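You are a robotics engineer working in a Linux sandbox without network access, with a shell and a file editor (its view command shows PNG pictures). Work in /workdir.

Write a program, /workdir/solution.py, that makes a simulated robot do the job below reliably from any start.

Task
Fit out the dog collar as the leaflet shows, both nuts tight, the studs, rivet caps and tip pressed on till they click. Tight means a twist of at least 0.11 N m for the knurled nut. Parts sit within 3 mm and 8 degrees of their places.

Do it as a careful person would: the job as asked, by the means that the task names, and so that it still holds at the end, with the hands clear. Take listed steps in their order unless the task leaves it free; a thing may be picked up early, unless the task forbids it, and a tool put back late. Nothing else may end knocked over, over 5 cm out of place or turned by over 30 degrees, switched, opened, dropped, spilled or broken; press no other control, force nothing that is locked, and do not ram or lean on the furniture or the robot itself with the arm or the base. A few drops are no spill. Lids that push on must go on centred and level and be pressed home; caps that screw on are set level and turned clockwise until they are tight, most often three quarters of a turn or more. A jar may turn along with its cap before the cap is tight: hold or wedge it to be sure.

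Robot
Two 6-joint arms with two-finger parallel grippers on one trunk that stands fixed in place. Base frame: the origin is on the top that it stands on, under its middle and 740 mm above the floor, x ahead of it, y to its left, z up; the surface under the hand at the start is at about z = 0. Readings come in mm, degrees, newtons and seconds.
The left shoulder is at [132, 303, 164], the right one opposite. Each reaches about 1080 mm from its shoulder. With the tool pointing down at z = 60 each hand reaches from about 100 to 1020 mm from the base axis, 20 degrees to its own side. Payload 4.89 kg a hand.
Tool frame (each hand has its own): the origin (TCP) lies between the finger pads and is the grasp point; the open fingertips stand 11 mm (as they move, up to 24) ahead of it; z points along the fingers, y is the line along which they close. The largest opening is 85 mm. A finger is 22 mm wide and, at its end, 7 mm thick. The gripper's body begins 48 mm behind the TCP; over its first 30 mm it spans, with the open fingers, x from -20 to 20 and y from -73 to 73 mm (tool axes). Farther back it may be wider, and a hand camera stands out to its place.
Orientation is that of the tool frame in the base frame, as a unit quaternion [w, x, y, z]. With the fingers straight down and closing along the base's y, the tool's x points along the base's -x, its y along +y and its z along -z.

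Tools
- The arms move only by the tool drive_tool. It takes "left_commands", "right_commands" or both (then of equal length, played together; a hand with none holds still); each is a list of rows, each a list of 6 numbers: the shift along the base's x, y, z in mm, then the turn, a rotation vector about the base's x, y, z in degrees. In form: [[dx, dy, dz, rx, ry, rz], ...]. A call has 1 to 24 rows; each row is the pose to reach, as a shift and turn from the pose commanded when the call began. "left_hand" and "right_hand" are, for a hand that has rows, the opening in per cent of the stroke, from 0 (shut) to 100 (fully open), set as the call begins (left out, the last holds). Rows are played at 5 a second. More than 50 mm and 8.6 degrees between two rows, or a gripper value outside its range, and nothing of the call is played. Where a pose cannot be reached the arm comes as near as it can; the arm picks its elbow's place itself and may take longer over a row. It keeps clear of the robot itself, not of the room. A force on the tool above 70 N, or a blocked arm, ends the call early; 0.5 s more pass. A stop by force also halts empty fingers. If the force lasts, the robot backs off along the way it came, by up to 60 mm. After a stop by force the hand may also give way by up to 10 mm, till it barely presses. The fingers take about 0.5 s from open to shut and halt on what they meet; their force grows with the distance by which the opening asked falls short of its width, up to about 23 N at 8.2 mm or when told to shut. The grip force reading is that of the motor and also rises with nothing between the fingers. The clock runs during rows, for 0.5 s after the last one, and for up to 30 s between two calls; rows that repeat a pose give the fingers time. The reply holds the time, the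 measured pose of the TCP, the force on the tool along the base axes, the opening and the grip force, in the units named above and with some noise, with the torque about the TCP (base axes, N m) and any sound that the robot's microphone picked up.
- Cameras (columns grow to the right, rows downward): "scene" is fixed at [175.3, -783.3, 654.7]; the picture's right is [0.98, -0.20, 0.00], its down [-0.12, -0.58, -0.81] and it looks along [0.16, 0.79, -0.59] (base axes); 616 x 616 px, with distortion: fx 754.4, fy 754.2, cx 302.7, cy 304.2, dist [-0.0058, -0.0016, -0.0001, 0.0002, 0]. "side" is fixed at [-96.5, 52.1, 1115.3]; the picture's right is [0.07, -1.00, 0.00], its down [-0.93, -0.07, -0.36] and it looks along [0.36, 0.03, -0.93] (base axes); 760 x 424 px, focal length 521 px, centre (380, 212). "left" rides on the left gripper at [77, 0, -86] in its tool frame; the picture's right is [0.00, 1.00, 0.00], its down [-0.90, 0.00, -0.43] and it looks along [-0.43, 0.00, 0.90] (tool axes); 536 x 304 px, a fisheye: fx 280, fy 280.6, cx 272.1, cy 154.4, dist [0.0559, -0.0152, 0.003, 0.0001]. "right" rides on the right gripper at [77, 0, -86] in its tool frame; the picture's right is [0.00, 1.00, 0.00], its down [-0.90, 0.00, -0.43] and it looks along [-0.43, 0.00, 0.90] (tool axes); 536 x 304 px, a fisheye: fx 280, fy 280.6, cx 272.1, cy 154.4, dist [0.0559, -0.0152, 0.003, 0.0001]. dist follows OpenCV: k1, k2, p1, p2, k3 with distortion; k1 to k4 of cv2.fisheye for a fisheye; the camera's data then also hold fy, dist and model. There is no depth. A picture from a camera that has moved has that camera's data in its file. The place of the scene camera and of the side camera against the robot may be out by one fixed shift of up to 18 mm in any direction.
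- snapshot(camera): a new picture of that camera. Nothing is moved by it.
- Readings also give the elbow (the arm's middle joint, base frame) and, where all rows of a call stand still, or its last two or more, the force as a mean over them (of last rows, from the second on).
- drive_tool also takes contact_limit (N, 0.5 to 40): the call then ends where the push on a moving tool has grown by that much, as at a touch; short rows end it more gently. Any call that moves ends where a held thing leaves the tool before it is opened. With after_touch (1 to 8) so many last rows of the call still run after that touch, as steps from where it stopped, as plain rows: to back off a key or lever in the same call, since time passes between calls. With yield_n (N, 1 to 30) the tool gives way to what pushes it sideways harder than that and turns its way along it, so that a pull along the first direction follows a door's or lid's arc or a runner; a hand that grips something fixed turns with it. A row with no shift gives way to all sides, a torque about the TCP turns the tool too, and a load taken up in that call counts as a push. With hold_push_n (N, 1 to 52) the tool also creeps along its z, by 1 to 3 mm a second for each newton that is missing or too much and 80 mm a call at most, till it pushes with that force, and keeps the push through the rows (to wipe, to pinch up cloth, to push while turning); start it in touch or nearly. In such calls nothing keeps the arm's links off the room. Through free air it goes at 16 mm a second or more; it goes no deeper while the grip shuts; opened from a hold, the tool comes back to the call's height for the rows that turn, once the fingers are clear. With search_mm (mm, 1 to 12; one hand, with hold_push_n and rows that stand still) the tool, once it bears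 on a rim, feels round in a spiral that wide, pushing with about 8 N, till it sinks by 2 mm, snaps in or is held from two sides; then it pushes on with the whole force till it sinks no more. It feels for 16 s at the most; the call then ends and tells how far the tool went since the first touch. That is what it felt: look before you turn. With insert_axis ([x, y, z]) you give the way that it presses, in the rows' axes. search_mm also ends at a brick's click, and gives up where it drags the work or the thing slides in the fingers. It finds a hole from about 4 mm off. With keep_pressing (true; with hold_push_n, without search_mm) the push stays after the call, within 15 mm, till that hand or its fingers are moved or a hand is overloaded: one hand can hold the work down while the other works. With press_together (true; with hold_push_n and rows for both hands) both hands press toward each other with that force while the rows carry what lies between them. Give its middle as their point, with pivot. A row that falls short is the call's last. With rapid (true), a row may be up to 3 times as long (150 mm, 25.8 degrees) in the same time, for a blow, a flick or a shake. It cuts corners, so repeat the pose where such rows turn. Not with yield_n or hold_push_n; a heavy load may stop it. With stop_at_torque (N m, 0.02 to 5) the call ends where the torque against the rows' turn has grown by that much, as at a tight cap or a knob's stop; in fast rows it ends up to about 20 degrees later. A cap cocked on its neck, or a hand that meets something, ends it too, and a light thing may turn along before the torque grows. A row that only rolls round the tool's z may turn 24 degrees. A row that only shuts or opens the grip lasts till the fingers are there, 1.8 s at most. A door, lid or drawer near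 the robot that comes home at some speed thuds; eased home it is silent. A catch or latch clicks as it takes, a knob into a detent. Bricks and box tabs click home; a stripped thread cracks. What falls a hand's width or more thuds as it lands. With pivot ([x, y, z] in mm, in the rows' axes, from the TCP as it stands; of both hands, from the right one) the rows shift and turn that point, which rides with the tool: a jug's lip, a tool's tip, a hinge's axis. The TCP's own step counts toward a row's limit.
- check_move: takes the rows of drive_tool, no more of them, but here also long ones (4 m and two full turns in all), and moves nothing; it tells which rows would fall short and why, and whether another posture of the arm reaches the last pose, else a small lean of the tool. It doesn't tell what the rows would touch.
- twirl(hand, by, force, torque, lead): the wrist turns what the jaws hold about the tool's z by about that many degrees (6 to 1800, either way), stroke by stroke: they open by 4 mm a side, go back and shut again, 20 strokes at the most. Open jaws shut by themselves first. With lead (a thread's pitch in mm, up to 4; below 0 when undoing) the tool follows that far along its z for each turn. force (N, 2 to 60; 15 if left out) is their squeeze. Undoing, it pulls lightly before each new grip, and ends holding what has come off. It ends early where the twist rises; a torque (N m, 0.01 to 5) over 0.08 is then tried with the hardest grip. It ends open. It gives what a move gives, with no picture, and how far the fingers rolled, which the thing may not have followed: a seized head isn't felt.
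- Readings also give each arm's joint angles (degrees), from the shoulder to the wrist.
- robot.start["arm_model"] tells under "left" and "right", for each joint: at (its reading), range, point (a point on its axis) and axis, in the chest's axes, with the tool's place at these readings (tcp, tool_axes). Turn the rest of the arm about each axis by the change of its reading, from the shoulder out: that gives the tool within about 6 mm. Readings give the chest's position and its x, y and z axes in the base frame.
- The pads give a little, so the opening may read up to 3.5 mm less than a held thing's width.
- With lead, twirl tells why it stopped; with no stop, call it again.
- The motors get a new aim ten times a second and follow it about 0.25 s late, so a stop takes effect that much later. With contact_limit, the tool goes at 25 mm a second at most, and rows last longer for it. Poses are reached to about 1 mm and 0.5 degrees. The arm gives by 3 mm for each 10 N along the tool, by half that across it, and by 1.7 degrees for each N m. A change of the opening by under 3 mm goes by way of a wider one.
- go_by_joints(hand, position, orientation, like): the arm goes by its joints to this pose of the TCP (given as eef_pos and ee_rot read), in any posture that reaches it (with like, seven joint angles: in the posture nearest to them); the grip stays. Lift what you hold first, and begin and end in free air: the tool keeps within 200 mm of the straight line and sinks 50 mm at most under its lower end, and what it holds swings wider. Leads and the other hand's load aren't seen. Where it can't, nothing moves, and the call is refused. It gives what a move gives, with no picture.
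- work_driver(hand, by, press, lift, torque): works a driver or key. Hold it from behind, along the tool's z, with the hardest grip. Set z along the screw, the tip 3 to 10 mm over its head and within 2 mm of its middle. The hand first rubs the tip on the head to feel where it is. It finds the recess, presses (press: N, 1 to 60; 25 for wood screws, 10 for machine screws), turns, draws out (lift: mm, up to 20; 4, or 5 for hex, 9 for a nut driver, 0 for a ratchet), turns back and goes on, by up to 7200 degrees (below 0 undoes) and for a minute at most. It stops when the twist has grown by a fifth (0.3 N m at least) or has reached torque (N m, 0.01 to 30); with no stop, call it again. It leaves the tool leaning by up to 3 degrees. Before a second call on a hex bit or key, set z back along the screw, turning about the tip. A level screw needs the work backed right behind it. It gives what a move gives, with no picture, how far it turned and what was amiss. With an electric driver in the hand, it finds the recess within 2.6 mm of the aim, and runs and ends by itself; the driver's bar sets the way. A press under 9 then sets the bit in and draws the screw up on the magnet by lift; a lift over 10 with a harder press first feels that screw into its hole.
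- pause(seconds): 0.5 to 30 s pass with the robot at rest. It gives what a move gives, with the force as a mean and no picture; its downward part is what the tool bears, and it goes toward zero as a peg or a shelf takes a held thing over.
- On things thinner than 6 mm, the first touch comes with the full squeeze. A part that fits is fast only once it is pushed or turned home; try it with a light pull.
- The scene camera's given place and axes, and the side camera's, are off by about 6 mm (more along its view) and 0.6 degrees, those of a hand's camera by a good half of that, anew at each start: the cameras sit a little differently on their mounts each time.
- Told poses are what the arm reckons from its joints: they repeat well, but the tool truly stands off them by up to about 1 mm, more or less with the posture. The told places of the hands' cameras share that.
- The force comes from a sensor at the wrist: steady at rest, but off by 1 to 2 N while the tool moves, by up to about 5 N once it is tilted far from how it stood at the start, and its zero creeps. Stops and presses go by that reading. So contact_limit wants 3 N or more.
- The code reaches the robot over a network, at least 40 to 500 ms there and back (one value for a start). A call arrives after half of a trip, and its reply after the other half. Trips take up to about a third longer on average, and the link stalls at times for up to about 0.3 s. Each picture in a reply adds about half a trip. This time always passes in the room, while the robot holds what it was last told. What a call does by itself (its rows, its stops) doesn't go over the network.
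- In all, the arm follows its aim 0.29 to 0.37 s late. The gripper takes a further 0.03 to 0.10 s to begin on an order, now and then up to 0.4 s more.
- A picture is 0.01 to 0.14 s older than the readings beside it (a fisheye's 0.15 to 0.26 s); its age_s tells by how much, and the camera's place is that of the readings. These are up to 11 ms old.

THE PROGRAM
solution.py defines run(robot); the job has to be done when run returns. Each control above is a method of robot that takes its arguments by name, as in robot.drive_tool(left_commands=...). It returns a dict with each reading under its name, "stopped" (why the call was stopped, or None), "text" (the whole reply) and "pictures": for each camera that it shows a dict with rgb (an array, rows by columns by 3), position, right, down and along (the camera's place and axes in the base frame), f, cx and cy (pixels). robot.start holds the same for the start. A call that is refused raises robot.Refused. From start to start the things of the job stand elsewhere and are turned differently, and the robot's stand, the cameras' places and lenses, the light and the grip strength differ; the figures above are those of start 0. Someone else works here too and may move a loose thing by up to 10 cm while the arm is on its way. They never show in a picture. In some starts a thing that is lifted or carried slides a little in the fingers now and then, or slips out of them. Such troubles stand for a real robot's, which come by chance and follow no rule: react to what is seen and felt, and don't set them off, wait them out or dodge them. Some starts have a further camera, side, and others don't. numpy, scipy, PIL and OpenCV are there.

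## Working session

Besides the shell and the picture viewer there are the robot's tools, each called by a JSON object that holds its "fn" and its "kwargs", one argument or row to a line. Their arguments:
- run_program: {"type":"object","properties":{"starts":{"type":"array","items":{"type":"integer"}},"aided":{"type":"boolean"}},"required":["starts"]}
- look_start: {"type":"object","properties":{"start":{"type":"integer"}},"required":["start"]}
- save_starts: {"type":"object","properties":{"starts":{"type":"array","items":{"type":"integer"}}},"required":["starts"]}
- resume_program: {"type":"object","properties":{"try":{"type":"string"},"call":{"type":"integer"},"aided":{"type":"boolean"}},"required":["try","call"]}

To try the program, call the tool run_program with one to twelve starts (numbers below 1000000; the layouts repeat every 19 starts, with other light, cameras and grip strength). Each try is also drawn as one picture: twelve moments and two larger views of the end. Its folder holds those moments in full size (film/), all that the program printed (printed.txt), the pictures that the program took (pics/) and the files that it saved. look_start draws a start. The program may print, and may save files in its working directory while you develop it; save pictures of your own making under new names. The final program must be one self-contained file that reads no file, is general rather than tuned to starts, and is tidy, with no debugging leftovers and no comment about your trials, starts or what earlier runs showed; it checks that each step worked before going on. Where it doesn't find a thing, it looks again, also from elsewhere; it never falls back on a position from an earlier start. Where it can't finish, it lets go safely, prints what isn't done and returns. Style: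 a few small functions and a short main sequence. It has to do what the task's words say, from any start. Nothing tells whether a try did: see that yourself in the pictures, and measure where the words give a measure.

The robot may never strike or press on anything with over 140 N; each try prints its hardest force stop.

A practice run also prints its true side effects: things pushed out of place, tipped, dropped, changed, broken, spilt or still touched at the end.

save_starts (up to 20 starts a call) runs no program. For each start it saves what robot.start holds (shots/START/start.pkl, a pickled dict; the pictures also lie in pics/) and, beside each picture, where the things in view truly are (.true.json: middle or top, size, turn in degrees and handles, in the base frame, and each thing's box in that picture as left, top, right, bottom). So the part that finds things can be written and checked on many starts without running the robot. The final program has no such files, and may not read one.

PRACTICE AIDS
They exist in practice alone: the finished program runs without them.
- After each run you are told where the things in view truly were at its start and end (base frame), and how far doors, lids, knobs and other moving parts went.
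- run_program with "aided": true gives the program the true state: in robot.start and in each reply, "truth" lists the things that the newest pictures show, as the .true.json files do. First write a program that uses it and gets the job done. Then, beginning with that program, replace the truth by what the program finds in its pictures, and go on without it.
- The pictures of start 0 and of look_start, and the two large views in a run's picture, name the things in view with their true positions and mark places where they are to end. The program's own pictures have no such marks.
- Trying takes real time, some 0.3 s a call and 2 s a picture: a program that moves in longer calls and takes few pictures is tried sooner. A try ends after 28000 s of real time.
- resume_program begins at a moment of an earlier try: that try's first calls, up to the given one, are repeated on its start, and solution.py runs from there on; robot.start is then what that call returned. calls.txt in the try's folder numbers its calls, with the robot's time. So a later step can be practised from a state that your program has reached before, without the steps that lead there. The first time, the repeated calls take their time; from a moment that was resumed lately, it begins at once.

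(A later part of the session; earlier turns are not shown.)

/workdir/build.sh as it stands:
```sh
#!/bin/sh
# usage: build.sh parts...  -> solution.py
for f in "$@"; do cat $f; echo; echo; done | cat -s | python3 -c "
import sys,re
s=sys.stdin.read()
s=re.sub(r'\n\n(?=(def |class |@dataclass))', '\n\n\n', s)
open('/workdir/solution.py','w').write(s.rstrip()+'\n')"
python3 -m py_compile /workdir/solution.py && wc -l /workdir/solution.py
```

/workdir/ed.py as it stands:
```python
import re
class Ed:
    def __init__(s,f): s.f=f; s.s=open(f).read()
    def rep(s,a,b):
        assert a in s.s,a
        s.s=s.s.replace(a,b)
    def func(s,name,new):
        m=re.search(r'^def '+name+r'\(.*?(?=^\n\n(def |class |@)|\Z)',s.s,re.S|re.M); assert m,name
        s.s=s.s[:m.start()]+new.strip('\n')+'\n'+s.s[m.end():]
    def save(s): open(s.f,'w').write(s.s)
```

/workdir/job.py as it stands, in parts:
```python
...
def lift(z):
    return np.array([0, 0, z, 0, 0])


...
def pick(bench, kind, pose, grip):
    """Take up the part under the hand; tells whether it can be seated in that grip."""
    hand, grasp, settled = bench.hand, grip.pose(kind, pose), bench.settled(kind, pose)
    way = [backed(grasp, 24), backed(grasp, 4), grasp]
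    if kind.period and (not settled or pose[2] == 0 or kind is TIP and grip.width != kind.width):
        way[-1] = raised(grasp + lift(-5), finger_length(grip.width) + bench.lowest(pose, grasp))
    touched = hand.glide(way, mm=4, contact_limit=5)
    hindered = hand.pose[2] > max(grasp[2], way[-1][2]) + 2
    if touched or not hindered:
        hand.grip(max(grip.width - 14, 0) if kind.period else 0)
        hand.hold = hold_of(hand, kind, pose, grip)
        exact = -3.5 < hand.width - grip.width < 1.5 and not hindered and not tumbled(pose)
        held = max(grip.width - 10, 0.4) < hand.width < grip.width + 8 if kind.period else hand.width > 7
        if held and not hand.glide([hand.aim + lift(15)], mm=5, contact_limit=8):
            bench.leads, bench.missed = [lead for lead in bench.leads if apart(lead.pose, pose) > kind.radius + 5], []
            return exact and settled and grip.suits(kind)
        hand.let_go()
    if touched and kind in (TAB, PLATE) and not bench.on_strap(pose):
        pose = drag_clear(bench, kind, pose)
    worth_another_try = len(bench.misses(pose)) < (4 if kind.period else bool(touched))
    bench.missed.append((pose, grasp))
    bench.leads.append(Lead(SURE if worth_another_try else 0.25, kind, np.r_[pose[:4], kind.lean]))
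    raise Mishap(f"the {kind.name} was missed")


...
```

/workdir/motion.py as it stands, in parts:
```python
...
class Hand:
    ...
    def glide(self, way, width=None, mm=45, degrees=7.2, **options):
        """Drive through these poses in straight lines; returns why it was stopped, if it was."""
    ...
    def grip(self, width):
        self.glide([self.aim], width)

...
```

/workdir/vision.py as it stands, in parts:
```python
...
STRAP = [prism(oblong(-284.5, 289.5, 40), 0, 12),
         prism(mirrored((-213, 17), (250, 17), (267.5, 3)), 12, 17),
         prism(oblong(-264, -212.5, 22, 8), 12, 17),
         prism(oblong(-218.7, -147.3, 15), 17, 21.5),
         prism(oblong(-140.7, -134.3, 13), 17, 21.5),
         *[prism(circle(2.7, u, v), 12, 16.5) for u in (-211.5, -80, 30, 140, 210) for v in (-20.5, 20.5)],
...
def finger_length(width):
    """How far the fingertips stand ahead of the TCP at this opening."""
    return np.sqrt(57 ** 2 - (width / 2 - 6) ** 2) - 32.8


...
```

```bash
cd /workdir && cat > st.sh <<'E'
#!/bin/sh
# st.sh dir kind : compact story
awk -v k="$2" '/^=====/{on=index($0,k)} on' $1/log.txt | grep -v "^ROOM\|^STRAP\|^HELD\|picture" | grep -v "^  #.* \(0\|[0-9]*\.[0-9]*\) *$" | grep -v "^  #.*changed by as much" | sed 's/ yaw / y/; s/ \[[-0-9.]*, [-0-9.]*\]$//; s/\.[0-9][0-9]*\([],]\)/\1/g; s/cover tab/tab/g; s/strap tip/tip/g' | cut -c1-${3:-170}
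E
chmod +x st.sh; for s in 5 6; do echo "--- $s"; ./st.sh runs/038_start$s "cover tab" | grep -v "^PLAN\|^LOWERED\|^LOCATE\|^====\|^AGAIN" | head -50; done; grep -B3 -A3 "70 N\|above 70" runs/038_start6/log.txt | cut -c1-200
```

```text
--- 5
MISHAP slipped on purpose
DROPPED tab [295, 233, 76] [295, 233, 25] tilt 0 uv
LEANING tab 0.94 [193, 39, -0, 180, -0, 0] TRUE tab [192, 39, 3] y0.0 tilt 0
MISHAP slipped on purpose
DROPPED tab [295, 237, 65] [295, 237, 35] tilt 0 uv
LEANING tab 0.94 [189, -129, -0, 0, 0, 0] TRUE tab [190, -129, 3] y0.0 tilt 0
MISHAP slipped on purpose
DROPPED tab [286, 227, 69] [250, 227, 12] tilt 39 uv
MISHAP the tab was missed
LEANING tab 0.32 [294, 228, 1, 89, -25, 0] TRUE none
PICK FAILED no tab is there [294, 232, 21, -89, 0]
LEANING tab 0.7 [251, 227, 8, -89, 0, 29] TRUE tab [250, 227, 12] y90.0 tilt 39
DRAGGED [251, 227, 8, -89, 0, 29] [250, 379] [248, 321, 55, 90, 0]
MISHAP the tab was missed
LEANING tab 0.32 [238, 291, 3, 90, 2, 4] TRUE none
PICK FAILED no tab is there [248, 321, 0, -89, 0]
LEANING tab 0.72 [239, 258, 4, 89, -2, 2] TRUE tab [239, 257, 6] y90.0 tilt 14
DRAGGED [239, 258, 4, 89, -2, 2] [240, 374] [239, 268, 58, -90, 0]
MISHAP the tab was missed
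LEANING tab 0.7 [237, 264, 3, 90, -0, 19] TRUE tab [239, 265, 6] y90.0 tilt 14
DRAGGED [237, 264, 3, 90, -0, 19] [236, 372] [236, 372, 57, -89, 0]
MISHAP the tab was missed
LEANING tab 0.39 [234, 346, 0, 85, -38, 19] TRUE none
MISHAP the tab was missed
LEANING tab 0.87 [237, 320, 2, 88, 0, 9] TRUE tab [239, 321, 6] y88.0 tilt 12
DRAGGED [237, 320, 2, 88, 0, 9] [239, 372] [239, 372, 57, 88, 0]
MISHAP the tab was missed
LEANING tab 0.78 [238, 367, 2, 86, 1, 8] TRUE tab [239, 368, 6] y86.0 tilt 11
LEANING tab 0.94 [193, 38, -0, 180, -0, -1] TRUE tab [194, 39, 3] y180.0 tilt 0
SEATED tab False 0.84 [-0, -0, -0] [295, 233, 22, -89, 0] TRUE tab [295, 233, 25] y90.0 tilt 0
--- 6
  #92 177.8 1 r [394, -114, 91] -90 F [0, 0, -0] Mz -0.02 w 40.0 0.0 stops so far: 1, the hardest at 70 N
  #94 179.7 4 r [287, -121, 130] -89 F [0, 1, 0] Mz -0.02 w 40.0 0.0 stops so far: 1, the hardest at 70 N
  #97 182.0 2 r [286, -121, 129] -89 F [0, 1, 0] Mz -0.01 w 40.0 0.0 stops so far: 1, the hardest at 70 N
  #98 185.9 15 r [286, -121, 63] -89 F [-0, 0, 1] Mz 0.01 w 40.0 0.0 stops so far: 1, the hardest at 70 N
  #100 189.0 9 r [287, -121, 35] -89 F [0, 0, 1] Mz 0.01 w 40.0 0.1 stops so far: 1, the hardest at 70 N
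  #101 190.3 1 r [287, -121, 35] -89 F [0, 1, 1] Mz 0.01 w 30.8 24.7 stops so far: 1, the hardest at 70 N
  #102 192.0 4 r [286, -121, 50] -89 F [0, 1, -0] Mz -0.03 w 30.8 24.6 stops so far: 1, the hardest at 70 N
  #103 194.0 6 r [394, -65, 64] -90 F [-0, 1, 0] Mz -0.01 w 30.8 24.4 stops so far: 1, the hardest at 70 N
  #105 195.8 2 r [394, -65, 65] -90 F [0, 1, 0] Mz -0.01 w 30.8 24.6 stops so far: 1, the hardest at 70 N
  #106 197.0 1 r [394, -65, 65] -90 F [0, 1, 1] Mz 0.0 w 41.5 0.1 stops so far: 1, the hardest at 70 N
  #107 198.1 1 r [394, -65, 65] -90 F [0, 1, 0] Mz -0.01 w 41.5 0.1 stops so far: 1, the hardest at 70 N
MISHAP slipped on purpose
DROPPED tab [394, -65, 65] [395, -67, 25] tilt 0 uv
  #110 200.8 4 r [395, -66, 71] -90 F [0, 1, 0] Mz -0.02 w 40.4 0.0 stops so far: 1, the hardest at 70 N
  #111 203.5 9 r [394, -66, 44] -90 F [-0, 0, 1] Mz -0.01 w 40.4 0.1 stops so far: 1, the hardest at 70 N
  #112 204.7 1 r [394, -66, 44] -90 F [-0, 0, 1] Mz -0.01 w 30.8 24.9 stops so far: 1, the hardest at 70 N
  #113 206.4 4 r [394, -66, 60] -90 F [0, 0, 0] Mz -0.02 w 30.8 24.5 stops so far: 1, the hardest at 70 N
  #116 211.4 18 r [318, 106, 44] 0 F [-0, 1, 0] Mz -0.01 w 30.8 25.2 stops so far: 1, the hardest at 70 N
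  #118 217.4 1 r [318, 106, 23] 0 F [0, 0, 0] Mz 0.0 w 39.6 0.1 stops so far: 1, the hardest at 70 N
  #119 219.2 5 r [318, 106, 45] 0 F [-0, 0, 0] Mz -0.02 w 39.6 0.0 stops so far: 1, the hardest at 70 N
  #120 220.3 1 r [318, 106, 45] 0 F [-0, 0, 0] Mz -0.02 w 39.6 0.0 stops so far: 1, the hardest at 70 N
  #122 222.2 4 r [318, 106, 118] 0 F [0, 1, 0] Mz -0.03 w 39.6 0.1 stops so far: 1, the hardest at 70 N
  #124 226.5 3 r [318, 36, 118] 0 F [0, 1, 0] Mz -0.02 w 39.6 0.0 stops so far: 1, the hardest at 70 N
LEANING tab 0.92 [318, 106, -0, 0, 1, 0] TRUE tab [319, 106, 3] y0.0 tilt 0
  #127 229.6 3 r [317, 106, 118] 1 F [-0, 0, 0] Mz -0.02 w 39.6 0.0 stops so far: 1, the hardest at 70 N
  #128 233.5 15 r [318, 106, 51] 1 F [0, 2, 1] Mz 0.0 w 39.6 0.1 stops so far: 1, the hardest at 70 N
  #131 238.4 1 r [318, 106, 23] 0 F [0, 0, 3] Mz -0.03 w 30.4 24.6 stops so far: 1, the hardest at 70 N
  #132 240.0 4 r [318, 106, 37] 0 F [0, 1, -0] Mz -0.03 w 30.4 24.8 stops so far: 1, the hardest at 70 N
  #133 244.5 18 r [395, -66, 65] -90 F [0, 0, 0] Mz 0.0 w 30.4 25.2 stops so far: 1, the hardest at 70 N
  #135 246.2 2 r [395, -66, 67] -90 F [0, -0, 0] Mz -0.01 w 30.4 24.9 stops so far: 1, the hardest at 70 N
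  #136 247.5 1 r [395, -66, 67] -90 F [0, 0, 0] Mz -0.01 w 41.5 0.0 stops so far: 1, the hardest at 70 N
  #137 248.6 1 r [395, -66, 67] -90 F [0, 0, 0] Mz -0.01 w 41.5 0.0 stops so far: 1, the hardest at 70 N
MISHAP slipped on purpose
DROPPED tab [395, -66, 67] [396, -66, 25] tilt 0 uv
  #140 251.3 4 r [394, -66, 71] -90 F [0, 1, 0] Mz -0.02 w 39.6 0.1 stops so far: 1, the hardest at 70 N
  #141 253.8 8 r [394, -66, 45] -90 F [-0, 1, 1] Mz 0.0 w 39.6 0.1 stops so far: 1, the hardest at 70 N
  #142 255.0 1 r [394, -66, 45] -90 F [0, 1, 1] Mz 0.0 w 30.4 25.0 stops so far: 1, the hardest at 70 N
  #143 256.7 4 r [394, -66, 59] -90 F [-0, 0, -0] Mz -0.03 w 30.4 24.9 stops so far: 1, the hardest at 70 N
  #146 261.7 18 r [282, 110, 45] 0 F [0, 1, 0] Mz 0.0 w 30.4 25.1 stops so far: 1, the hardest at 70 N
  #148 267.7 1 r [282, 110, 23] 0 F [1, 0, 0] Mz -0.01 w 39.6 0.0 stops so far: 1, the hardest at 70 N
  #149 269.6 5 r [282, 110, 45] 0 F [1, 1, 0] Mz -0.03 w 39.6 0.1 stops so far: 1, the hardest at 70 N
  #150 270.6 1 r [282, 110, 45] 0 F [1, 1, 0] Mz -0.02 w 39.6 0.0 stops so far: 1, the hardest at 70 N
  #152 272.5 4 r [281, 110, 118] 0 F [0, 1, 0] Mz -0.03 w 39.6 0.1 stops so far: 1, the hardest at 70 N
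  #154 276.8 3 r [281, 40, 118] 0 F [-0, 0, 0] Mz -0.01 w 39.6 0.0 stops so far: 1, the hardest at 70 N
LEANING tab 0.92 [281, 111, -1, 0, 1, 2] TRUE tab [282, 110, 3] y0.0 tilt 0
  #157 280.1 3 r [281, 111, 119] 1 F [0, 0, 0] Mz -0.02 w 39.6 0.1 stops so far: 1, the hardest at 70 N
  #158 284.0 15 r [281, 111, 52] 1 F [0, 0, 0] Mz 0.01 w 39.6 0.1 stops so far: 1, the hardest at 70 N
  #161 288.8 1 r [282, 111, 23] 0 F [0, -0, 3] Mz 0.01 w 30.4 24.7 stops so far: 1, the hardest at 70 N
  #162 290.4 4 r [281, 111, 37] 0 F [0, 1, 0] Mz -0.02 w 30.4 25.4 stops so far: 1, the hardest at 70 N
  #163 294.9 18 r [395, -66, 64] -90 F [0, 1, 0] Mz 0.01 w 30.4 24.8 stops so far: 1, the hardest at 70 N
  #80 picture 22
LOCATE lead ring 0.93 [306.76, -259.83, 0.0, -1.79, 0.0] TRUE lead ring [306.0, -260.0, 3.0] yaw 0.0 tilt 0 [0.0, 5.0]
  #81 158.8 11 r [300.9, -259.7, 20.3] -2 F [0.9, 0.3, 1.2] Mz 0.0 w 53.2 0.3 stopped in row 11 (right hand): the force on the tool changed by as much as was asked; the commanded pose now lies on the 
  #82 160.0 1 r [301.0, -259.5, 22.0] -2 F [0.7, 0.8, 0.7] Mz 0.0 w 43.9 24.7 stops so far: 1, the hardest at 70 N / stopped in row 1 (right hand): the force on the tool passed its limit at 70 N (the 
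  #83 161.6 4 r [300.9, -259.5, 37.0] -2 F [-0.4, 0.6, -1.0] Mz -0.03 w 43.9 24.8 stops so far: 1, the hardest at 70 N
  #84 166.1 18 r [395.2, -114.8, 64.1] -90 F [0.3, 1.4, 0.0] Mz 0.01 w 43.9 24.3 stops so far: 1, the hardest at 70 N
  #85 picture 23
HELD lead ring fit 0.53 [0.84, 0.48, -0.0] 1.17 [0.53, 0.52, 0.51, 0.39] [394.98, -119.49, 42.43, -89.94, 0.0] TRUE lead ring [396.0, -120.0, 45.0] yaw -89.0 tilt 0 [42.0, 48.0]
STRAP 0.62 [0.11, 0.16, -0.1, 0.06, -0.02]
  #86 168.6 6 r [394.2, -114.9, 51.0] -90 F [0.1, 1.6, 0.5] Mz 0.02 w 43.9 24.9 stops so far: 1, the hardest at 70 N
  #87 171.4 12 r [394.3, -115.2, 41.5] -90 F [0.4, 0.8, 0.3] Mz -0.01 w 43.9 25.1 stops so far: 1, the hardest at 70 N / stopped in row 10 (right hand): the force on the tool changed by as much as was
LOWERED 4 [-0.21, -0.29, 2.66, 0.1, -0.24] False
  #88 172.7 1 r [394.3, -115.1, 41.4] -90 F [0.3, 1.0, 0.0] Mz 0.0 w 53.2 0.1 stops so far: 1, the hardest at 70 N
  #89 174.6 5 r [394.4, -114.9, 63.8] -90 F [0.9, 1.0, -0.8] Mz -0.03 w 53.2 0.1 stops so far: 1, the hardest at 70 N
  #90 176.0 3 r [394.1, -114.9, 91.8] -90 F [-0.3, 0.8, 0.1] Mz -0.02 w 53.2 0.1 stops so far: 1, the hardest at 70 N
  #91 picture 24
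STRAP 0.69 [0.07, 0.33, -0.07, 0.04, -0.02]
SEATED lead ring False 0.86 [0.02, -0.34, -0.04] [394.86, -120.17, 16.89, -89.9, 0.0] TRUE lead ring [395.0, -121.0, 20.0] yaw -89.0 tilt 0 [17.0, 22.0]
===== cover tab -183
  #92 177.8 1 r [394.1, -114.9, 91.7] -90 F [0.3, 0.7, -0.2] Mz -0.02 w 40.0 0.0 stops so far: 1, the hardest at 70 N
PLAN [286.83, -121.98, 35.4, -89.66, 0.0] w31 a0.0 t0 cost 1.79
  #94 179.7 4 r [287.4, -121.8, 130.0] -89 F [0.8, 1.4, 0.5] Mz -0.02 w 40.0 0.0 stops so far: 1, the hardest at 70 N
  #95 picture 25
LOCATE cover tab 0.85 [286.26, -121.66, 13.0, 91.15, 0.0] TRUE cover tab [287.0, -122.0, 16.0] yaw -89.0 tilt 0 [13.0, 18.0]
PLAN [286.26, -121.66, 35.4, -88.85, 0.0] w31 a0.0 t0 cost 1.78
  #97 182.0 2 r [286.1, -121.7, 129.9] -89 F [0.1, 1.3, 0.8] Mz -0.01 w 40.0 0.0 stops so far: 1, the hardest at 70 N
  #98 185.9 15 r [286.1, -121.8, 63.6] -89 F [-0.1, 0.6, 1.2] Mz 0.01 w 40.0 0.0 stops so far: 1, the hardest at 70 N
  #99 picture 26
LOCATE cover tab 0.85 [286.93, -121.64, 13.0, 90.99, 0.0] TRUE cover tab [287.0, -122.0, 16.0] yaw -89.0 tilt 0 [13.0, 18.0]
  #100 189.0 9 r [287.1, -121.3, 35.4] -89 F [0.7, 0.4, 1.8] Mz 0.01 w 40.0 0.1 stops so far: 1, the hardest at 70 N
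  #101 190.3 1 r [287.1, -121.3, 35.5] -89 F [0.8, 1.1, 1.8] Mz 0.01 w 30.8 24.7 stops so far: 1, the hardest at 70 N
  #102 192.0 4 r [286.9, -121.6, 50.4] -89 F [0.3, 1.5, -0.1] Mz -0.03 w 30.8 24.6 stops so far: 1, the hardest at 70 N
  #103 194.0 6 r [394.8, -65.9, 64.8] -90 F [-0.3, 1.2, 0.0] Mz -0.01 w 30.8 24.4 stops so far: 1, the hardest at 70 N
  #104 picture 27
HELD cover tab fit 0.76 [-0.78, 0.25, 0.0] -0.06 [0.76, 0.32, 0.75, 0.34] [394.75, -65.21, 42.55, -269.94, 0.0] TRUE cover tab [395.0, -67.0, 45.0] yaw -90.0 tilt 1 [42.0, 48.0]
STRAP 0.7 [-0.1, 0.4, 0.41, -0.05, -0.02]
  #105 195.8 2 r [394.5, -65.9, 65.7] -90 F [0.4, 1.3, 0.9] Mz -0.01 w 30.8 24.6 stops so far: 1, the hardest at 70 N
  #106 197.0 1 r [394.6, -65.8, 65.7] -90 F [0.3, 1.4, 1.0] Mz 0.0 w 41.5 0.1 stops so far: 1, the hardest at 70 N
  #107 198.1 1 r [394.6, -65.8, 65.7] -90 F [0.4, 1.2, 0.8] Mz -0.01 w 41.5 0.1 stops so far: 1, the hardest at 70 N
MISHAP slipped on purpose
  #108 picture 28
DROPPED cover tab [394.6, -65.8, 65.7] [395.0, -67.0, 25.0] tilt 0 uv [-183.0, 0.0]
===== cover tab -183
PLAN [394.82, -66.51, 43.9, -89.94, 0.0] w31 a0.0 t0 cost 1.8
  #110 200.8 4 r [395.3, -66.4, 71.9] -90 F [0.5, 1.0, 0.6] Mz -0.02 w 40.4 0.0 stops so far: 1, the hardest at 70 N
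  #111 203.5 9 r [394.9, -66.6, 44.8] -90 F [-0.1, 0.5, 1.0] Mz -0.01 w 40.4 0.1 stops so far: 1, the hardest at 70 N
  #112 204.7 1 r [394.9, -66.6, 44.8] -90 F [-0.1, 0.8, 1.4] Mz -0.01 w 30.8 24.9 stops so far: 1, the hardest at 70 N
  #113 206.4 4 r [394.5, -66.5, 60.3] -90 F [0.0, 0.9, 0.0] Mz -0.02 w 30.8 24.5 stops so far: 1, the hardest at 70 N
===== cover tab -183
ROOM 59.19 [318.0, 106.0]
PLAN [318.0, 106.0, 23.7, 0.0, 0.0] w31 a0.0 t0 cost 0.0
  #116 211.4 18 r [318.2, 106.2, 44.8] 0 F [-0.4, 1.2, 0.6] Mz -0.01 w 30.8 25.2 stops so far: 1, the hardest at 70 N
  #117 216.1 24 r [318.4, 106.2, 23.5] 0 F [0.3, 0.7, 1.7] Mz 0.0 w 30.8 24.4 stops so far: 1, the hardest at 70 N / stopped in row 20 (right hand): the force on the tool changed by as much as was ask
LOWERED 3 [0.24, 0.2, 0.2, 0.23, -0.23] False
  #118 217.4 1 r [318.4, 106.2, 23.4] 0 F [0.3, 0.9, 0.9] Mz 0.0 w 39.6 0.1 stops so far: 1, the hardest at 70 N
  #119 219.2 5 r [318.1, 106.0, 45.6] 0 F [-0.3, 0.5, 0.1] Mz -0.02 w 39.6 0.0 stops so far: 1, the hardest at 70 N
  #120 220.3 1 r [318.1, 106.0, 45.5] 0 F [-0.4, 0.3, 0.2] Mz -0.02 w 39.6 0.0 stops so far: 1, the hardest at 70 N
PLAN [318.0, 106.0, 23.7, 0.0, 0.0] w31 a0.0 t0 cost 1.5
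  #122 222.2 4 r [318.0, 106.1, 118.7] 0 F [0.1, 1.3, 0.2] Mz -0.03 w 39.6 0.1 stops so far: 1, the hardest at 70 N
  #123 picture 29
  #124 226.5 3 r [318.6, 36.0, 118.4] 0 F [0.4, 1.6, 0.4] Mz -0.02 w 39.6 0.0 stops so far: 1, the hardest at 70 N
  #125 picture 30
LEANING cover tab 0.92 [318.14, 106.68, -0.72, 0.62, 1.28, 0.2] TRUE cover tab [319.0, 106.0, 3.0] yaw 0.0 tilt 0 [0.0, 5.0]
PLAN [318.14, 106.68, 23.7, 0.62, 0.0] w31 a0.0 t0 cost 1.51
  #127 229.6 3 r [317.7, 106.6, 118.7] 1 F [-0.3, 0.0, 0.9] Mz -0.02 w 39.6 0.0 stops so far: 1, the hardest at 70 N
  #128 233.5 15 r [318.1, 106.4, 51.8] 1 F [0.2, 2.2, 1.1] Mz 0.0 w 39.6 0.1 stops so far: 1, the hardest at 70 N
  #129 picture 31
LOCATE cover tab 0.85 [318.64, 106.68, 0.0, -0.05, 0.0] TRUE cover tab [319.0, 106.0, 3.0] yaw 0.0 tilt 0 [0.0, 5.0]
  #130 236.9 11 r [318.9, 106.8, 22.5] 0 F [0.7, 1.0, 2.5] Mz 0.0 w 39.6 0.1 stops so far: 1, the hardest at 70 N / stopped in row 11 (right hand): the force on the tool changed by as much as was aske
  #131 238.4 1 r [318.8, 106.7, 23.7] 0 F [0.2, 0.5, 3.5] Mz -0.03 w 30.4 24.6 stops so far: 1, the hardest at 70 N
  #132 240.0 4 r [318.6, 106.6, 37.3] 0 F [0.1, 1.6, -0.1] Mz -0.03 w 30.4 24.8 stops so far: 1, the hardest at 70 N
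  #133 244.5 18 r [395.6, -66.3, 65.5] -90 F [0.3, 0.5, 0.9] Mz 0.0 w 30.4 25.2 stops so far: 1, the hardest at 70 N
  #134 picture 32
HELD cover tab fit 0.72 [-0.11, 0.21, 0.0] 0.14 [0.72, 0.3, 0.73, 0.38] [395.47, -65.35, 42.35, -89.94, 0.0] TRUE cover tab [396.0, -66.0, 45.0] yaw -90.0 tilt 0 [42.0, 47.0]
STRAP 0.73 [0.16, 0.45, 0.44, 0.02, -0.02]
  #135 246.2 2 r [395.1, -66.5, 67.7] -90 F [0.1, -0.1, 0.1] Mz -0.01 w 30.4 24.9 stops so far: 1, the hardest at 70 N
  #136 247.5 1 r [395.2, -66.5, 67.6] -90 F [0.2, 0.1, 0.4] Mz -0.01 w 41.5 0.0 stops so far: 1, the hardest at 70 N
  #137 248.6 1 r [395.2, -66.5, 67.6] -90 F [0.5, 0.4, 0.1] Mz -0.01 w 41.5 0.0 stops so far: 1, the hardest at 70 N
MISHAP slipped on purpose
  #138 picture 33
DROPPED cover tab [395.2, -66.5, 67.6] [396.0, -66.0, 25.0] tilt 0 uv [-184.0, 1.0]
===== cover tab -183
PLAN [394.82, -66.51, 43.9, -89.94, 0.0] w31 a0.0 t0 cost 0.3
  #140 251.3 4 r [394.2, -66.1, 71.8] -90 F [0.8, 1.5, 0.6] Mz -0.02 w 39.6 0.1 stops so far: 1, the hardest at 70 N
  #141 253.8 8 r [394.5, -66.8, 45.1] -90 F [-0.1, 1.4, 1.6] Mz 0.0 w 39.6 0.1 stops so far: 1, the hardest at 70 N
  #142 255.0 1 r [394.5, -66.8, 45.2] -90 F [0.6, 1.3, 1.5] Mz 0.0 w 30.4 25.0 stops so far: 1, the hardest at 70 N
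  #143 256.7 4 r [394.9, -66.5, 59.8] -90 F [-0.1, 0.8, -0.1] Mz -0.03 w 30.4 24.9 stops so far: 1, the hardest at 70 N
===== cover tab -183
ROOM 60.39 [282.0, 110.0]
PLAN [282.0, 110.0, 23.7, 0.0, 0.0] w31 a0.0 t0 cost 1.5
  #146 261.7 18 r [282.6, 110.2, 45.4] 0 F [0.3, 1.2, 0.3] Mz 0.0 w 30.4 25.1 stops so far: 1, the hardest at 70 N
  #147 266.4 24 r [282.8, 110.4, 23.6] 0 F [1.2, 0.7, 1.3] Mz -0.01 w 30.4 24.9 stops so far: 1, the hardest at 70 N / stopped in row 20 (right hand): the force on the tool changed by as much as was a
< truncated lines 175-382 >
...21.7, 27.0] 1 F [0.3, 1.1, 1.9] Mz 0.04 w 37.9 24.5 stops so far: 1, the hardest at 70 N / stopped in row 20 (right hand): the force on the tool changed by as much as was a
LOWERED 3 [0.06, 0.3, -1.52, 0.13, 0.01] False
  #310 579.0 1 r [155.7, -121.7, 27.0] 1 F [0.1, 0.9, 1.5] Mz 0.03 w 47.2 0.2 stops so far: 1, the hardest at 70 N
  #311 580.9 5 r [161.0, -121.4, 48.3] 1 F [0.2, 0.5, 0.6] Mz -0.01 w 47.2 0.0 stops so far: 1, the hardest at 70 N
  #312 582.0 1 r [160.9, -121.4, 48.2] 1 F [-0.4, 0.1, 0.6] Mz -0.02 w 47.2 0.1 stops so far: 1, the hardest at 70 N
PLAN [162.86, -122.0, 25.76, 0.0, -11.0] w38 a0.0 t0 cost 0.0
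  #314 584.3 6 r [144.6, -121.5, 120.2] 0 F [2.0, 0.1, 0.0] Mz -0.02 w 47.2 0.1 stops so far: 1, the hardest at 70 N
  #315 picture 67
  #316 588.6 3 r [145.0, -51.8, 118.9] 0 F [0.9, -1.1, 0.9] Mz 0.03 w 47.2 0.1 stops so far: 1, the hardest at 70 N
  #317 picture 68
LEANING strap tip 0.92 [162.03, -120.76, 2.4, 1.17, 10.9, 0.0] TRUE strap tip [166.0, -121.0, 5.0] yaw 0.0 tilt 11 [-4.0, 14.0]
PLAN [161.17, -120.78, 25.76, 1.17, 11.0] w38 a0.0 t0 cost 0.02
  #319 593.2 10 r [179.1, -120.2, 119.2] 2 F [1.1, 0.5, 1.0] Mz 0.0 w 47.2 0.1 stops so far: 1, the hardest at 70 N
  #320 597.1 15 r [166.1, -120.6, 53.4] 2 F [0.9, 0.8, 0.2] Mz 0.01 w 47.2 0.1 stops so far: 1, the hardest at 70 N
  #321 picture 69
SIDE 0.6 0.31 [162.59, -121.24, 0.0, 0.26, 5.62] TRUE strap tip [166.0, -121.0, 5.0] yaw 0.0 tilt 11 [-4.0, 14.0]
PRETEND TRUE strap tip [166.0, -121.0, 5.0] yaw 0.0 tilt 11 [-4.0, 14.0]
PLAN [150.36, -121.0, 25.93, 1.17, -33.0] w38 a0 t-22 cost -16.47
  #323 600.7 10 r [128.6, -121.6, 59.9] 4 F [1.4, 0.1, 0.1] Mz 0.01 w 47.2 0.1 stops so far: 1, the hardest at 70 N
  #324 604.3 14 r [149.5, -121.5, 24.2] 4 F [1.4, -0.7, 2.7] Mz 0.05 w 47.5 0.1 stops so far: 1, the hardest at 70 N / stopped in row 14 (right hand): the force on the tool changed by as much as was a
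  #325 605.5 1 r [149.4, -121.0, 25.3] 4 F [0.5, 1.0, 4.1] Mz -0.01 w 37.9 25.3 stops so far: 1, the hardest at 70 N
  #326 607.2 4 r [149.2, -121.4, 39.3] 4 F [1.7, -0.1, -0.6] Mz 0.0 w 37.9 25.5 stops so far: 1, the hardest at 70 N
===== strap tip 250
ROOM 48.0 [162.0, -158.0]
PLAN [163.06, -156.74, 26.48, 50.0, 4.0] w38 a0.0 t15 cost 16.0
ROOM 52.38 [168.0, 78.0]
PLAN [168.55, 78.66, 25.76, 50.0, -11.0] w38 a0.0 t0 cost 1.0
  #331 614.0 24 r [180.7, 93.7, 41.8] 55 F [1.6, 3.3, 0.1] Mz 0.11 w 37.9 25.1 stops so far: 1, the hardest at 70 N
  #332 616.4 20 r [180.9, 93.5, 34.2] 55 F [0.6, 1.4, 1.6] Mz 0.08 w 37.9 25.0 stops so far: 1, the hardest at 70 N / stopped in row 8 (right hand): the force on the tool changed by as much as was ask
LOWERED 3 [-0.08, 0.03, 13.89, 0.16, 0.15] False
  #333 617.8 14 r [180.9, 93.5, 34.2] 55 F [0.6, 1.5, 1.4] Mz 0.07 w 37.9 24.3 stops so far: 1, the hardest at 70 N / stopped in row 3 (right hand): the force on the tool changed by as much as was ask
LOWERED 3 [-0.08, 0.03, 13.89, 0.16, 0.15] False
  #334 619.0 1 r [180.9, 93.6, 34.1] 55 F [0.8, 2.0, 0.8] Mz 0.08 w 47.2 0.1 stops so far: 1, the hardest at 70 N
  #335 620.9 5 r [193.6, 109.0, 42.5] 55 F [0.3, 2.4, 0.0] Mz 0.16 w 47.2 0.0 stops so far: 1, the hardest at 70 N
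  #336 621.9 1 r [193.6, 109.0, 42.5] 55 F [0.1, 2.4, 0.1] Mz 0.18 w 47.2 0.1 stops so far: 1, the hardest at 70 N
PLAN [168.55, 78.66, 25.76, 50.0, -11.0] w38 a0.0 t0 cost 0.5
  #338 626.5 17 r [156.9, 64.0, 119.3] 50 F [1.2, 0.3, 0.9] Mz 0.01 w 47.2 0.1 stops so far: 1, the hardest at 70 N
  #339 picture 70
  #340 630.8 3 r [210.6, 19.6, 119.2] 50 F [0.3, 0.5, 0.4] Mz -0.02 w 47.2 0.0 stops so far: 1, the hardest at 70 N
  #341 picture 71
LEANING strap tip 0.89 [180.85, 93.91, 2.07, -137.59, 3.43, 2.98] TRUE strap tip [179.0, 90.0, 6.0] yaw -137.0 tilt 180 [0.0, 12.0]
PLAN [181.46, 94.36, 24.68, 42.41, -11.0] w38 a0.0 t0 cost 6.16
  #343 634.5 6 r [168.7, 82.4, 118.4] 43 F [1.2, 0.6, 1.2] Mz 0.0 w 47.2 0.1 stops so far: 1, the hardest at 70 N
  #344 638.3 15 r [177.1, 91.2, 52.5] 43 F [1.0, -0.3, 1.3] Mz 0.03 w 47.2 0.1 stops so far: 1, the hardest at 70 N
  #345 picture 72
SIDE 0.36 0.57 [182.15, 94.32, 0.0, -135.8, -2.12] TRUE strap tip [179.0, 90.0, 6.0] yaw -137.0 tilt 180 [0.0, 12.0]
PLAN [188.84, 100.83, 24.68, 44.2, 11.0] w38 a0.0 t0 cost 6.08
  #347 641.4 7 r [193.9, 106.4, 64.3] 44 F [0.4, 1.1, 1.4] Mz 0.01 w 47.2 0.1 stops so far: 1, the hardest at 70 N
  #348 644.9 14 r [189.5, 101.3, 23.3] 44 F [1.2, -0.3, 1.6] Mz -0.03 w 47.2 0.0 stops so far: 1, the hardest at 70 N / stopped in row 14 (right hand): the force on the tool changed by as much as was 
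  #349 646.2 1 r [189.4, 101.9, 24.3] 44 F [0.1, 0.5, 4.6] Mz 0.0 w 37.9 24.9 stops so far: 1, the hardest at 70 N
  #350 647.8 4 r [189.5, 101.2, 38.1] 44 F [0.1, 0.1, 0.2] Mz -0.03 w 37.9 24.9 stops so far: 1, the hardest at 70 N
===== strap tip 250
ROOM 61.51 [192.0, 104.0]
PLAN [184.19, 109.47, 27.09, -35.0, -33.0] w38 a0 t-22 cost -19.8
  #353 652.7 17 r [184.0, 110.1, 50.6] 144 F [1.0, 1.0, 1.2] Mz -0.04 w 37.9 24.6 stops so far: 1, the hardest at 70 N
  #354 657.5 20 r [184.0, 110.2, 26.5] 145 F [1.1, 1.1, 1.3] Mz -0.03 w 37.9 24.8 stops so far: 1, the hardest at 70 N
LOWERED 3 [0.59, 0.19, -1.8, 0.31, -0.17] False
  #355 658.8 1 r [184.0, 110.2, 26.6] 145 F [1.1, 0.4, 1.2] Mz -0.01 w 47.5 0.1 stops so far: 1, the hardest at 70 N
  #356 660.7 5 r [180.1, 112.2, 47.5] 145 F [0.0, 0.7, 0.6] Mz -0.03 w 47.5 0.0 stops so far: 1, the hardest at 70 N
  #357 661.7 1 r [180.1, 112.2, 47.5] 145 F [0.0, 0.5, 0.4] Mz -0.02 w 47.5 0.1 stops so far: 1, the hardest at 70 N
PLAN [192.71, 103.5, 25.76, -35.0, -11.0] w38 a0.0 t0 cost 0.8
  #359 667.7 24 r [177.4, 114.1, 113.4] -14 F [1.2, 0.3, 0.3] Mz -0.03 w 47.5 0.0 stops so far: 1, the hardest at 70 N
  #360 669.3 4 r [177.8, 113.8, 118.3] -35 F [0.3, 0.3, 0.8] Mz -0.02 w 47.5 0.0 stops so far: 1, the hardest at 70 N
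  #361 picture 73
  #362 673.6 3 r [137.4, 56.3, 118.8] -35 F [1.4, 0.6, 0.1] Mz -0.04 w 47.5 0.0 stops so far: 1, the hardest at 70 N
  #363 picture 74
LEANING strap tip 0.92 [194.77, 103.44, 3.62, -36.12, -3.59, -1.84] TRUE strap tip [198.0, 101.0, 6.0] yaw -34.0 tilt 180 [0.0, 12.0]
PLAN [194.29, 103.74, 24.68, -36.12, 11.0] w38 a0.0 t0 cost 6.29
  #365 678.1 9 r [208.6, 93.6, 118.5] -36 F [0.3, 0.3, 0.1] Mz 0.0 w 47.5 0.0 stops so far: 1, the hardest at 70 N
  #366 682.0 15 r [198.8, 100.7, 51.8] -36 F [0.4, -0.3, 0.7] Mz -0.01 w 47.5 0.0 stops so far: 1, the hardest at 70 N
  #367 picture 75
SIDE 0.39 0.64 [195.81, 103.04, 0.0, -35.71, -1.3] TRUE strap tip [198.0, 101.0, 6.0] yaw -34.0 tilt 180 [0.0, 12.0]
PLAN [186.34, 109.86, 25.93, -35.71, -33.0] w38 a0 t-22 cost -15.71
  #369 685.6 10 r [168.2, 122.1, 59.7] -40 F [1.1, -0.3, 0.3] Mz -0.02 w 47.5 0.1 stops so far: 1, the hardest at 70 N
  #370 689.2 14 r [186.3, 110.7, 24.2] -40 F [1.7, 0.1, 1.9] Mz -0.07 w 47.5 0.1 stops so far: 1, the hardest at 70 N / stopped in row 14 (right hand): the force on the tool changed by as much as was 
  #371 690.4 1 r [185.9, 111.3, 25.3] -40 F [1.7, 0.3, 4.5] Mz -0.08 w 37.9 24.7 stops so far: 1, the hardest at 70 N
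  #372 692.1 4 r [186.0, 110.9, 38.6] -40 F [1.1, -0.7, 0.6] Mz -0.01 w 37.9 24.6 stops so far: 1, the hardest at 70 N
===== strap tip 250
ROOM 92.27 [168.0, 130.0]
PLAN [168.55, 130.66, 25.76, 50.0, -11.0] w38 a0.0 t0 cost 2.5
--
PLAN [192.55, 104.66, 25.76, 50.0, -11.0] w38 a0.0 t0 cost 2.5
ROOM 52.38 [168.0, 78.0]
PLAN [168.55, 78.66, 25.76, 50.0, -11.0] w38 a0.0 t0 cost 2.5
  #399 704.8 24 r [202.9, 120.1, 56.8] 55 F [1.3, 1.3, -0.3] Mz -0.03 w 37.9 25.2 stops so far: 1, the hardest at 70 N
  #400 706.0 2 r [180.8, 93.8, 42.1] 55 F [1.3, 2.3, -0.1] Mz 0.06 w 37.9 24.8 stops so far: 1, the hardest at 70 N
  #401 709.3 20 r [181.0, 94.1, 30.1] 55 F [-0.1, 1.7, 1.7] Mz 0.16 w 37.9 25.1 stops so far: 1, the hardest at 70 N / stopped in row 12 (right hand): the force on the tool changed by as much as was a
LOWERED 3 [0.01, 0.62, 9.5, 0.12, 0.44] False
  #402 710.7 10 r [181.0, 94.2, 30.1] 55 F [0.1, 2.3, 1.1] Mz 0.2 w 37.9 25.1 stops so far: 1, the hardest at 70 N / stopped in row 3 (right hand): the force on the tool changed by as much as was aske
LOWERED 3 [0.01, 0.72, 9.5, 0.17, 0.48] False
  #403 711.9 1 r [181.0, 94.2, 30.0] 55 F [0.5, 2.9, 0.4] Mz 0.2 w 47.5 0.1 stops so far: 1, the hardest at 70 N
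  #404 713.8 5 r [193.8, 108.9, 39.0] 55 F [0.2, 2.1, -1.0] Mz 0.14 w 47.5 0.1 stops so far: 1, the hardest at 70 N
  #405 714.9 1 r [193.7, 108.9, 39.0] 55 F [0.2, 2.0, -0.8] Mz 0.13 w 47.5 0.1 stops so far: 1, the hardest at 70 N
PLAN [168.55, 78.66, 25.76, 50.0, -11.0] w38 a0.0 t0 cost 1.0
  #407 719.2 16 r [157.4, 64.4, 119.0] 50 F [0.9, 0.4, 0.4] Mz 0.0 w 47.5 0.1 stops so far: 1, the hardest at 70 N
  #408 picture 76
  #409 723.5 3 r [209.7, 19.0, 118.9] 50 F [0.0, 0.7, -0.1] Mz -0.03 w 47.5 0.1 stops so far: 1, the hardest at 70 N
  #410 picture 77
LEANING strap tip 0.9 [181.31, 93.82, 2.38, -130.68, 15.07, 2.2] TRUE strap tip [179.0, 89.0, 5.0] yaw -130.0 tilt 11 [-4.0, 14.0]
PLAN [181.87, 94.47, 25.76, 49.32, -11.0] w38 a0.0 t0 cost 0.99
  #412 727.2 6 r [170.0, 81.1, 119.3] 50 F [0.7, 0.2, 0.9] Mz 0.0 w 47.5 0.0 stops so far: 1, the hardest at 70 N
  #413 731.0 15 r [178.7, 90.7, 53.1] 50 F [-0.5, -0.3, 1.2] Mz -0.01 w 47.5 0.2 stops so far: 1, the hardest at 70 N
  #414 picture 78
SIDE 0.9 0.43 [182.89, 94.17, 0.0, -130.23, 8.29] TRUE strap tip [179.0, 89.0, 5.0] yaw -130.0 tilt 11 [-4.0, 14.0]
  #415 picture 79
LOCATE strap tip 0.89 [181.82, 93.24, 4.0, -129.84, 11.0] TRUE strap tip [179.0, 89.0, 5.0] yaw -130.0 tilt 11 [-4.0, 14.0]
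  #416 734.7 9 r [182.1, 93.7, 26.0] 50 F [0.3, -1.0, 0.6] Mz 0.02 w 47.5 0.0 stops so far: 1, the hardest at 70 N
  #417 735.9 1 r [182.2, 93.7, 26.1] 50 F [0.7, -0.5, 1.4] Mz 0.02 w 37.9 24.7 stops so far: 1, the hardest at 70 N
  #418 737.6 4 r [182.1, 93.7, 40.8] 50 F [0.7, -0.2, -0.7] Mz 0.0 w 37.9 24.5 stops so far: 1, the hardest at 70 N
ROOM 91.11 [162.0, 124.0]
PLAN [162.86, 124.0, 25.76, 0.0, -11.0] w38 a0.0 t0 cost 0.0
  #421 741.0 10 r [162.3, 124.2, 48.1] 0 F [0.5, -0.3, 0.7] Mz 0.01 w 37.9 24.8 stops so far: 1, the hardest at 70 N
  #422 745.7 24 r [162.5, 124.3, 26.3] 0 F [0.3, -0.6, 2.2] Mz 0.01 w 37.9 24.7 stops so far: 1, the hardest at 70 N / stopped in row 19 (right hand): the force on the tool changed by as much as was a
LOWERED 3 [0.05, 0.3, 0.2, -0.26, 0.44] False
  #423 746.9 1 r [162.5, 124.3, 26.2] 0 F [0.3, -0.1, 1.8] Mz 0.0 w 47.2 0.2 stops so far: 1, the hardest at 70 N
  #424 748.8 5 r [158.4, 124.0, 47.8] 0 F [0.3, 0.4, 0.2] Mz -0.03 w 47.2 0.0 stops so far: 1, the hardest at 70 N
MISHAP put down on purpose
===== strap tip 250
  #425 749.9 1 r [158.4, 124.0, 47.7] 0 F [0.3, 0.3, 0.7] Mz -0.03 w 47.2 0.0 stops so far: 1, the hardest at 70 N
PLAN [162.86, 124.0, 25.76, 0.0, -11.0] w38 a0.0 t0 cost 1.5
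  #427 751.8 4 r [144.8, 124.0, 119.0] 0 F [0.4, 0.1, 0.6] Mz -0.02 w 47.2 0.1 stops so far: 1, the hardest at 70 N
  #428 picture 80
  #429 756.1 3 r [144.4, 54.7, 119.0] 0 F [0.4, 0.5, 0.3] Mz -0.01 w 47.2 0.0 stops so far: 1, the hardest at 70 N
  #430 picture 81
LEANING strap tip 0.91 [160.58, 124.73, 3.57, -181.17, 12.02, 2.47] TRUE strap tip [157.0, 124.0, 5.0] yaw 180.0 tilt 11 [-4.0, 14.0]
PLAN [161.44, 124.71, 25.76, -1.17, -11.0] w38 a0.0 t0 cost 1.52
  #432 760.3 9 r [143.3, 125.2, 118.8] -1 F [1.8, 0.0, 0.8] Mz -0.01 w 47.2 0.0 stops so far: 1, the hardest at 70 N
  #433 764.2 15 r [156.0, 124.6, 53.5] -1 F [0.9, -0.3, 1.8] Mz 0.01 w 47.2 0.1 stops so far: 1, the hardest at 70 N
  #434 picture 82
SIDE 0.71 0.38 [162.5, 124.28, 0.0, 180.18, 7.6] TRUE strap tip [157.0, 124.0, 5.0] yaw 180.0 tilt 11 [-4.0, 14.0]
  #435 picture 83
LOCATE strap tip 0.71 [161.13, 124.63, 4.0, 179.53, 11.0] TRUE strap tip [157.0, 124.0, 5.0] yaw 180.0 tilt 11 [-4.0, 14.0]
  #436 767.8 9 r [162.1, 124.5, 25.5] -1 F [0.8, 0.0, 1.1] Mz 0.01 w 47.2 0.1 stops so far: 1, the hardest at 70 N
  #437 769.1 1 r [162.0, 124.5, 25.5] -1 F [0.7, 0.2, 1.5] Mz 0.01 w 37.9 24.9 stops so far: 1, the hardest at 70 N
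  #438 770.7 4 r [162.1, 124.4, 41.0] -1 F [0.2, 0.2, -0.2] Mz -0.02 w 37.9 24.7 stops so far: 1, the hardest at 70 N
  #439 776.2 23 r [395.1, -494.1, 63.0] 90 F [-0.1, 0.7, 0.6] Mz 0.0 w 37.9 25.1 stops so far: 1, the hardest at 70 N
  #440 picture 84
HELD strap tip fit 0.47 [0.21, 0.53, -0.0] -0.27 [0.47, 0.39, 0.35, 0.19] [395.64, -499.43, 42.15, -89.94, 0.0] TRUE strap tip [395.0, -504.0, 44.0] yaw -90.0 tilt 0 [38.0, 50.0]
STRAP 0.64 [0.14, 0.65, -0.69, -0.05, 0.03]
  #441 778.7 6 r [395.4, -493.6, 49.3] 90 F [0.2, 0.7, 0.1] Mz 0.0 w 37.9 25.1 stops so far: 1, the hardest at 70 N
  #442 781.0 12 r [395.1, -493.7, 42.8] 90 F [0.0, 0.2, 0.4] Mz -0.01 w 37.9 24.4 stops so far: 1, the hardest at 70 N / stopped in row 8 (right hand): the force on the tool changed by as much as was 
LOWERED 4 [-0.17, 0.09, 5.67, -0.22, 0.16] False
  #443 782.3 7 r [395.1, -493.7, 42.6] 90 F [0.1, 0.2, 1.2] Mz 0.0 w 37.9 24.6 stops so far: 1, the hardest at 70 N / stopped in row 3 (right hand): the force on the tool changed by as much as was ask
LOWERED 4 [-0.17, 0.09, 5.47, -0.22, 0.16] False
  #444 790.3 1 r [393.8, -494.4, 39.8] 89 F [2.3, 1.1, -0.7] Mz 0.01 w 37.9 25.1 the right tool went since the first touch: [-1.5, -1.0, -2.5] / stops so far: 1, the hardest at 70 N / stopped in row 1
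SEARCHED [-1.47, -0.61, 2.67, -0.95, 0.23] False
  #445 792.0 8 r [394.2, -494.4, 39.0] 90 F [1.3, 0.5, 0.4] Mz 0.01 w 37.9 24.6 stops so far: 1, the hardest at 70 N / stopped in row 5 (right hand): the force on the tool changed by as much as was as
LOWERED 11 [-1.07, -0.61, 1.87, -0.46, 0.24] False
  #446 793.3 1 r [393.3, -494.1, 38.8] 90 F [0.3, 0.5, 1.2] Mz -0.01 w 47.2 0.0 stops so far: 1, the hardest at 70 N
  #447 795.1 5 r [393.4, -494.3, 61.7] 90 F [0.6, 0.8, 0.4] Mz -0.03 w 47.5 0.1 stops so far: 1, the hardest at 70 N
  #448 796.4 2 r [395.0, -499.4, 58.2] 90 F [0.1, 0.6, 0.6] Mz -0.02 w 47.2 0.1 stops so far: 1, the hardest at 70 N
  #449 797.7 1 r [395.0, -499.3, 58.2] 90 F [0.0, 0.3, 0.3] Mz -0.02 w 0.0 18.8 stops so far: 1, the hardest at 70 N
  #450 801.6 19 r [395.8, -499.8, 48.3] 90 F [1.1, 0.0, 3.6] Mz -0.02 w 0.0 14.8 heard: snap / stops so far: 1, the hardest at 70 N / stopped in row 16 (right hand): the force on the tool changed by a
LOWERED 22 [0.53, -0.3, 1.82, -0.46, 0.24] True
  #451 803.1 3 r [394.9, -499.5, 57.6] 90 F [0.3, 0.0, -0.3] Mz -0.03 w 0.0 19.0 stops so far: 1, the hardest at 70 N
  #452 804.6 3 r [395.6, -499.6, 85.3] 90 F [0.0, 0.7, 0.6] Mz -0.03 w 0.0 19.0 stops so far: 1, the hardest at 70 N
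  #453 picture 85
STRAP 0.75 [0.04, 0.39, -0.24, 0.03, 0.01]
SEATED strap tip True 0.87 [-0.46, -1.03, -0.02] [395.43, -499.12, 16.72, -89.91, 0.0] TRUE strap tip [394.0, -505.0, 19.0] yaw -90.0 tilt 0 [13.0, 25.0]
  #454 809.1 16 r [329.4, -0.2, 249.8] -1 F [0.5, -0.5, 0.2] Mz -0.02 w 0.0 18.5 stops so far: 1, the hardest at 70 N
```

```bash
cd /workdir && ./st.sh runs/038_start7 "cover tab" | grep -v "^LOWERED\|^LOCATE\|^AGAIN" | head -50
```

```text
===== tab -183
PLAN [243, -63, 35, 71, 0] w31 a0.0 t0 cost 1.43
PLAN [241, -63, 35, 69, 0] w31 a0.0 t0 cost 1.4
MISHAP slipped on purpose
DROPPED tab [395, 34, 66] [395, 33, 25] tilt 0 uv
===== tab -183
PLAN [394, 33, 43, -89, 0] w31 a0.0 t0 cost 1.8
===== tab -183
PLAN [300, 160, 23, 0, 0] w31 a0.0 t0 cost 0.0
PLAN [300, 160, 23, 0, 0] w31 a0.0 t0 cost 1.5
LEANING tab 0.94 [300, 160, -0, 180, -0, -2] TRUE tab [301, 160, 3] y0.0 tilt 0
PLAN [300, 160, 23, 0, 0] w31 a0.0 t0 cost 1.51
MISHAP slipped on purpose
DROPPED tab [396, 30, 67] [399, 32, 33] tilt 36 uv
===== tab -183
PLAN [394, 33, 43, -89, 0] w31 a0.0 t0 cost 0.3
MISHAP the tab was missed
===== tab -183
PLAN [394, 53, 43, 90, 0] w31 a20 t0 cost 20.3
LEANING tab 0.33 [395, 38, 15, 88, 9, -6] TRUE tab [400, 32, 38] y90.0 tilt 90
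PICK FAILED no tab is there [394, 33, 21, -89, 0]
PLAN [254, -63, 35, -110, 0] w31 a0.0 t0 cost 0.72
LEANING tab 0.19 [233, -74, -10, 64, -11, -32] TRUE none
PICK FAILED no tab is there [254, -63, 13, 69, 0]
PLAN [235, -65, 27, 74, 0] w31 a0.0 t0 cost 1.49
LEANING tab 0.16 [240, -54, 19, -110, -9, -63] TRUE none
PICK FAILED no tab is there [235, -65, 5, 74, 0]
PLAN [249, -76, 35, 69, 0] w31 a0.0 t0 cost 0.12
LEANING tab 0.19 [248, -72, 31, -109, 8, 34] TRUE none
PICK FAILED no tab is there [249, -76, 13, 69, 0]
PLAN [252, -57, 27, -109, 0] w31 a0.0 t0 cost 0.69
LEANING tab 0.19 [234, -75, -9, 65, -9, -33] TRUE none
PICK FAILED no tab is there [252, -57, 5, 70, 0]
PLAN [238, -68, 35, 65, 0] w31 a0.0 t0 cost 1.31
LEANING tab 0.19 [240, -53, 15, -109, -6, -57] TRUE none
PICK FAILED no tab is there [238, -68, 13, 65, 0]
PLAN [252, -67, 35, 69, 0] w31 a0.0 t0 cost 0.11
LEANING tab 0.18 [242, -71, 48, -109, 8, -19] TRUE none
PICK FAILED no tab is there [252, -67, 13, 69, 0]
PLAN [247, -71, 27, -109, 0] w31 a0.0 t0 cost 0.69
LEANING tab 0.17 [244, -76, -6, -110, 11, 10] TRUE none
PICK FAILED no tab is there [247, -71, 5, 70, 0]
MISHAP no tab was found
===== tab -183
PLAN [240, -54, 27, -109, 0] w31 a0.0 t0 cost 0.68
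LEANING tab 0.19 [244, -73, 1, -110, 8, -17] TRUE none
PICK FAILED no tab is there [240, -54, 5, 70, 0]
PLAN [255, -61, 35, 69, 0] w31 a0.0 t0 cost 1.38
LEANING tab 0.18 [246, -58, 45, -110, 7, -18] TRUE none
PICK FAILED no tab is there [255, -61, 13, 69, 0]
```

```bash
cd /workdir && python3 - <<'E'
from ed import Ed
j=Ed('job.py')
j.rep('''    if touched or not hindered:
        hand.grip(max''','''    if touched:
        hand.glide([hand.aim + lift(finger_length(grip.width) - finger_length(hand.width))])  # fingers lengthen as they shut
    if touched or not hindered:
        hand.grip(max''')
j.save()
E
sed -i 's/\\|picture"/\\|picture\\|stops so far: [0-9], the hardest at [0-9]* N$"/' st.sh
./build.sh vision.py motion.py job.py debug.py
```

```text
1340 /workdir/solution.py
```

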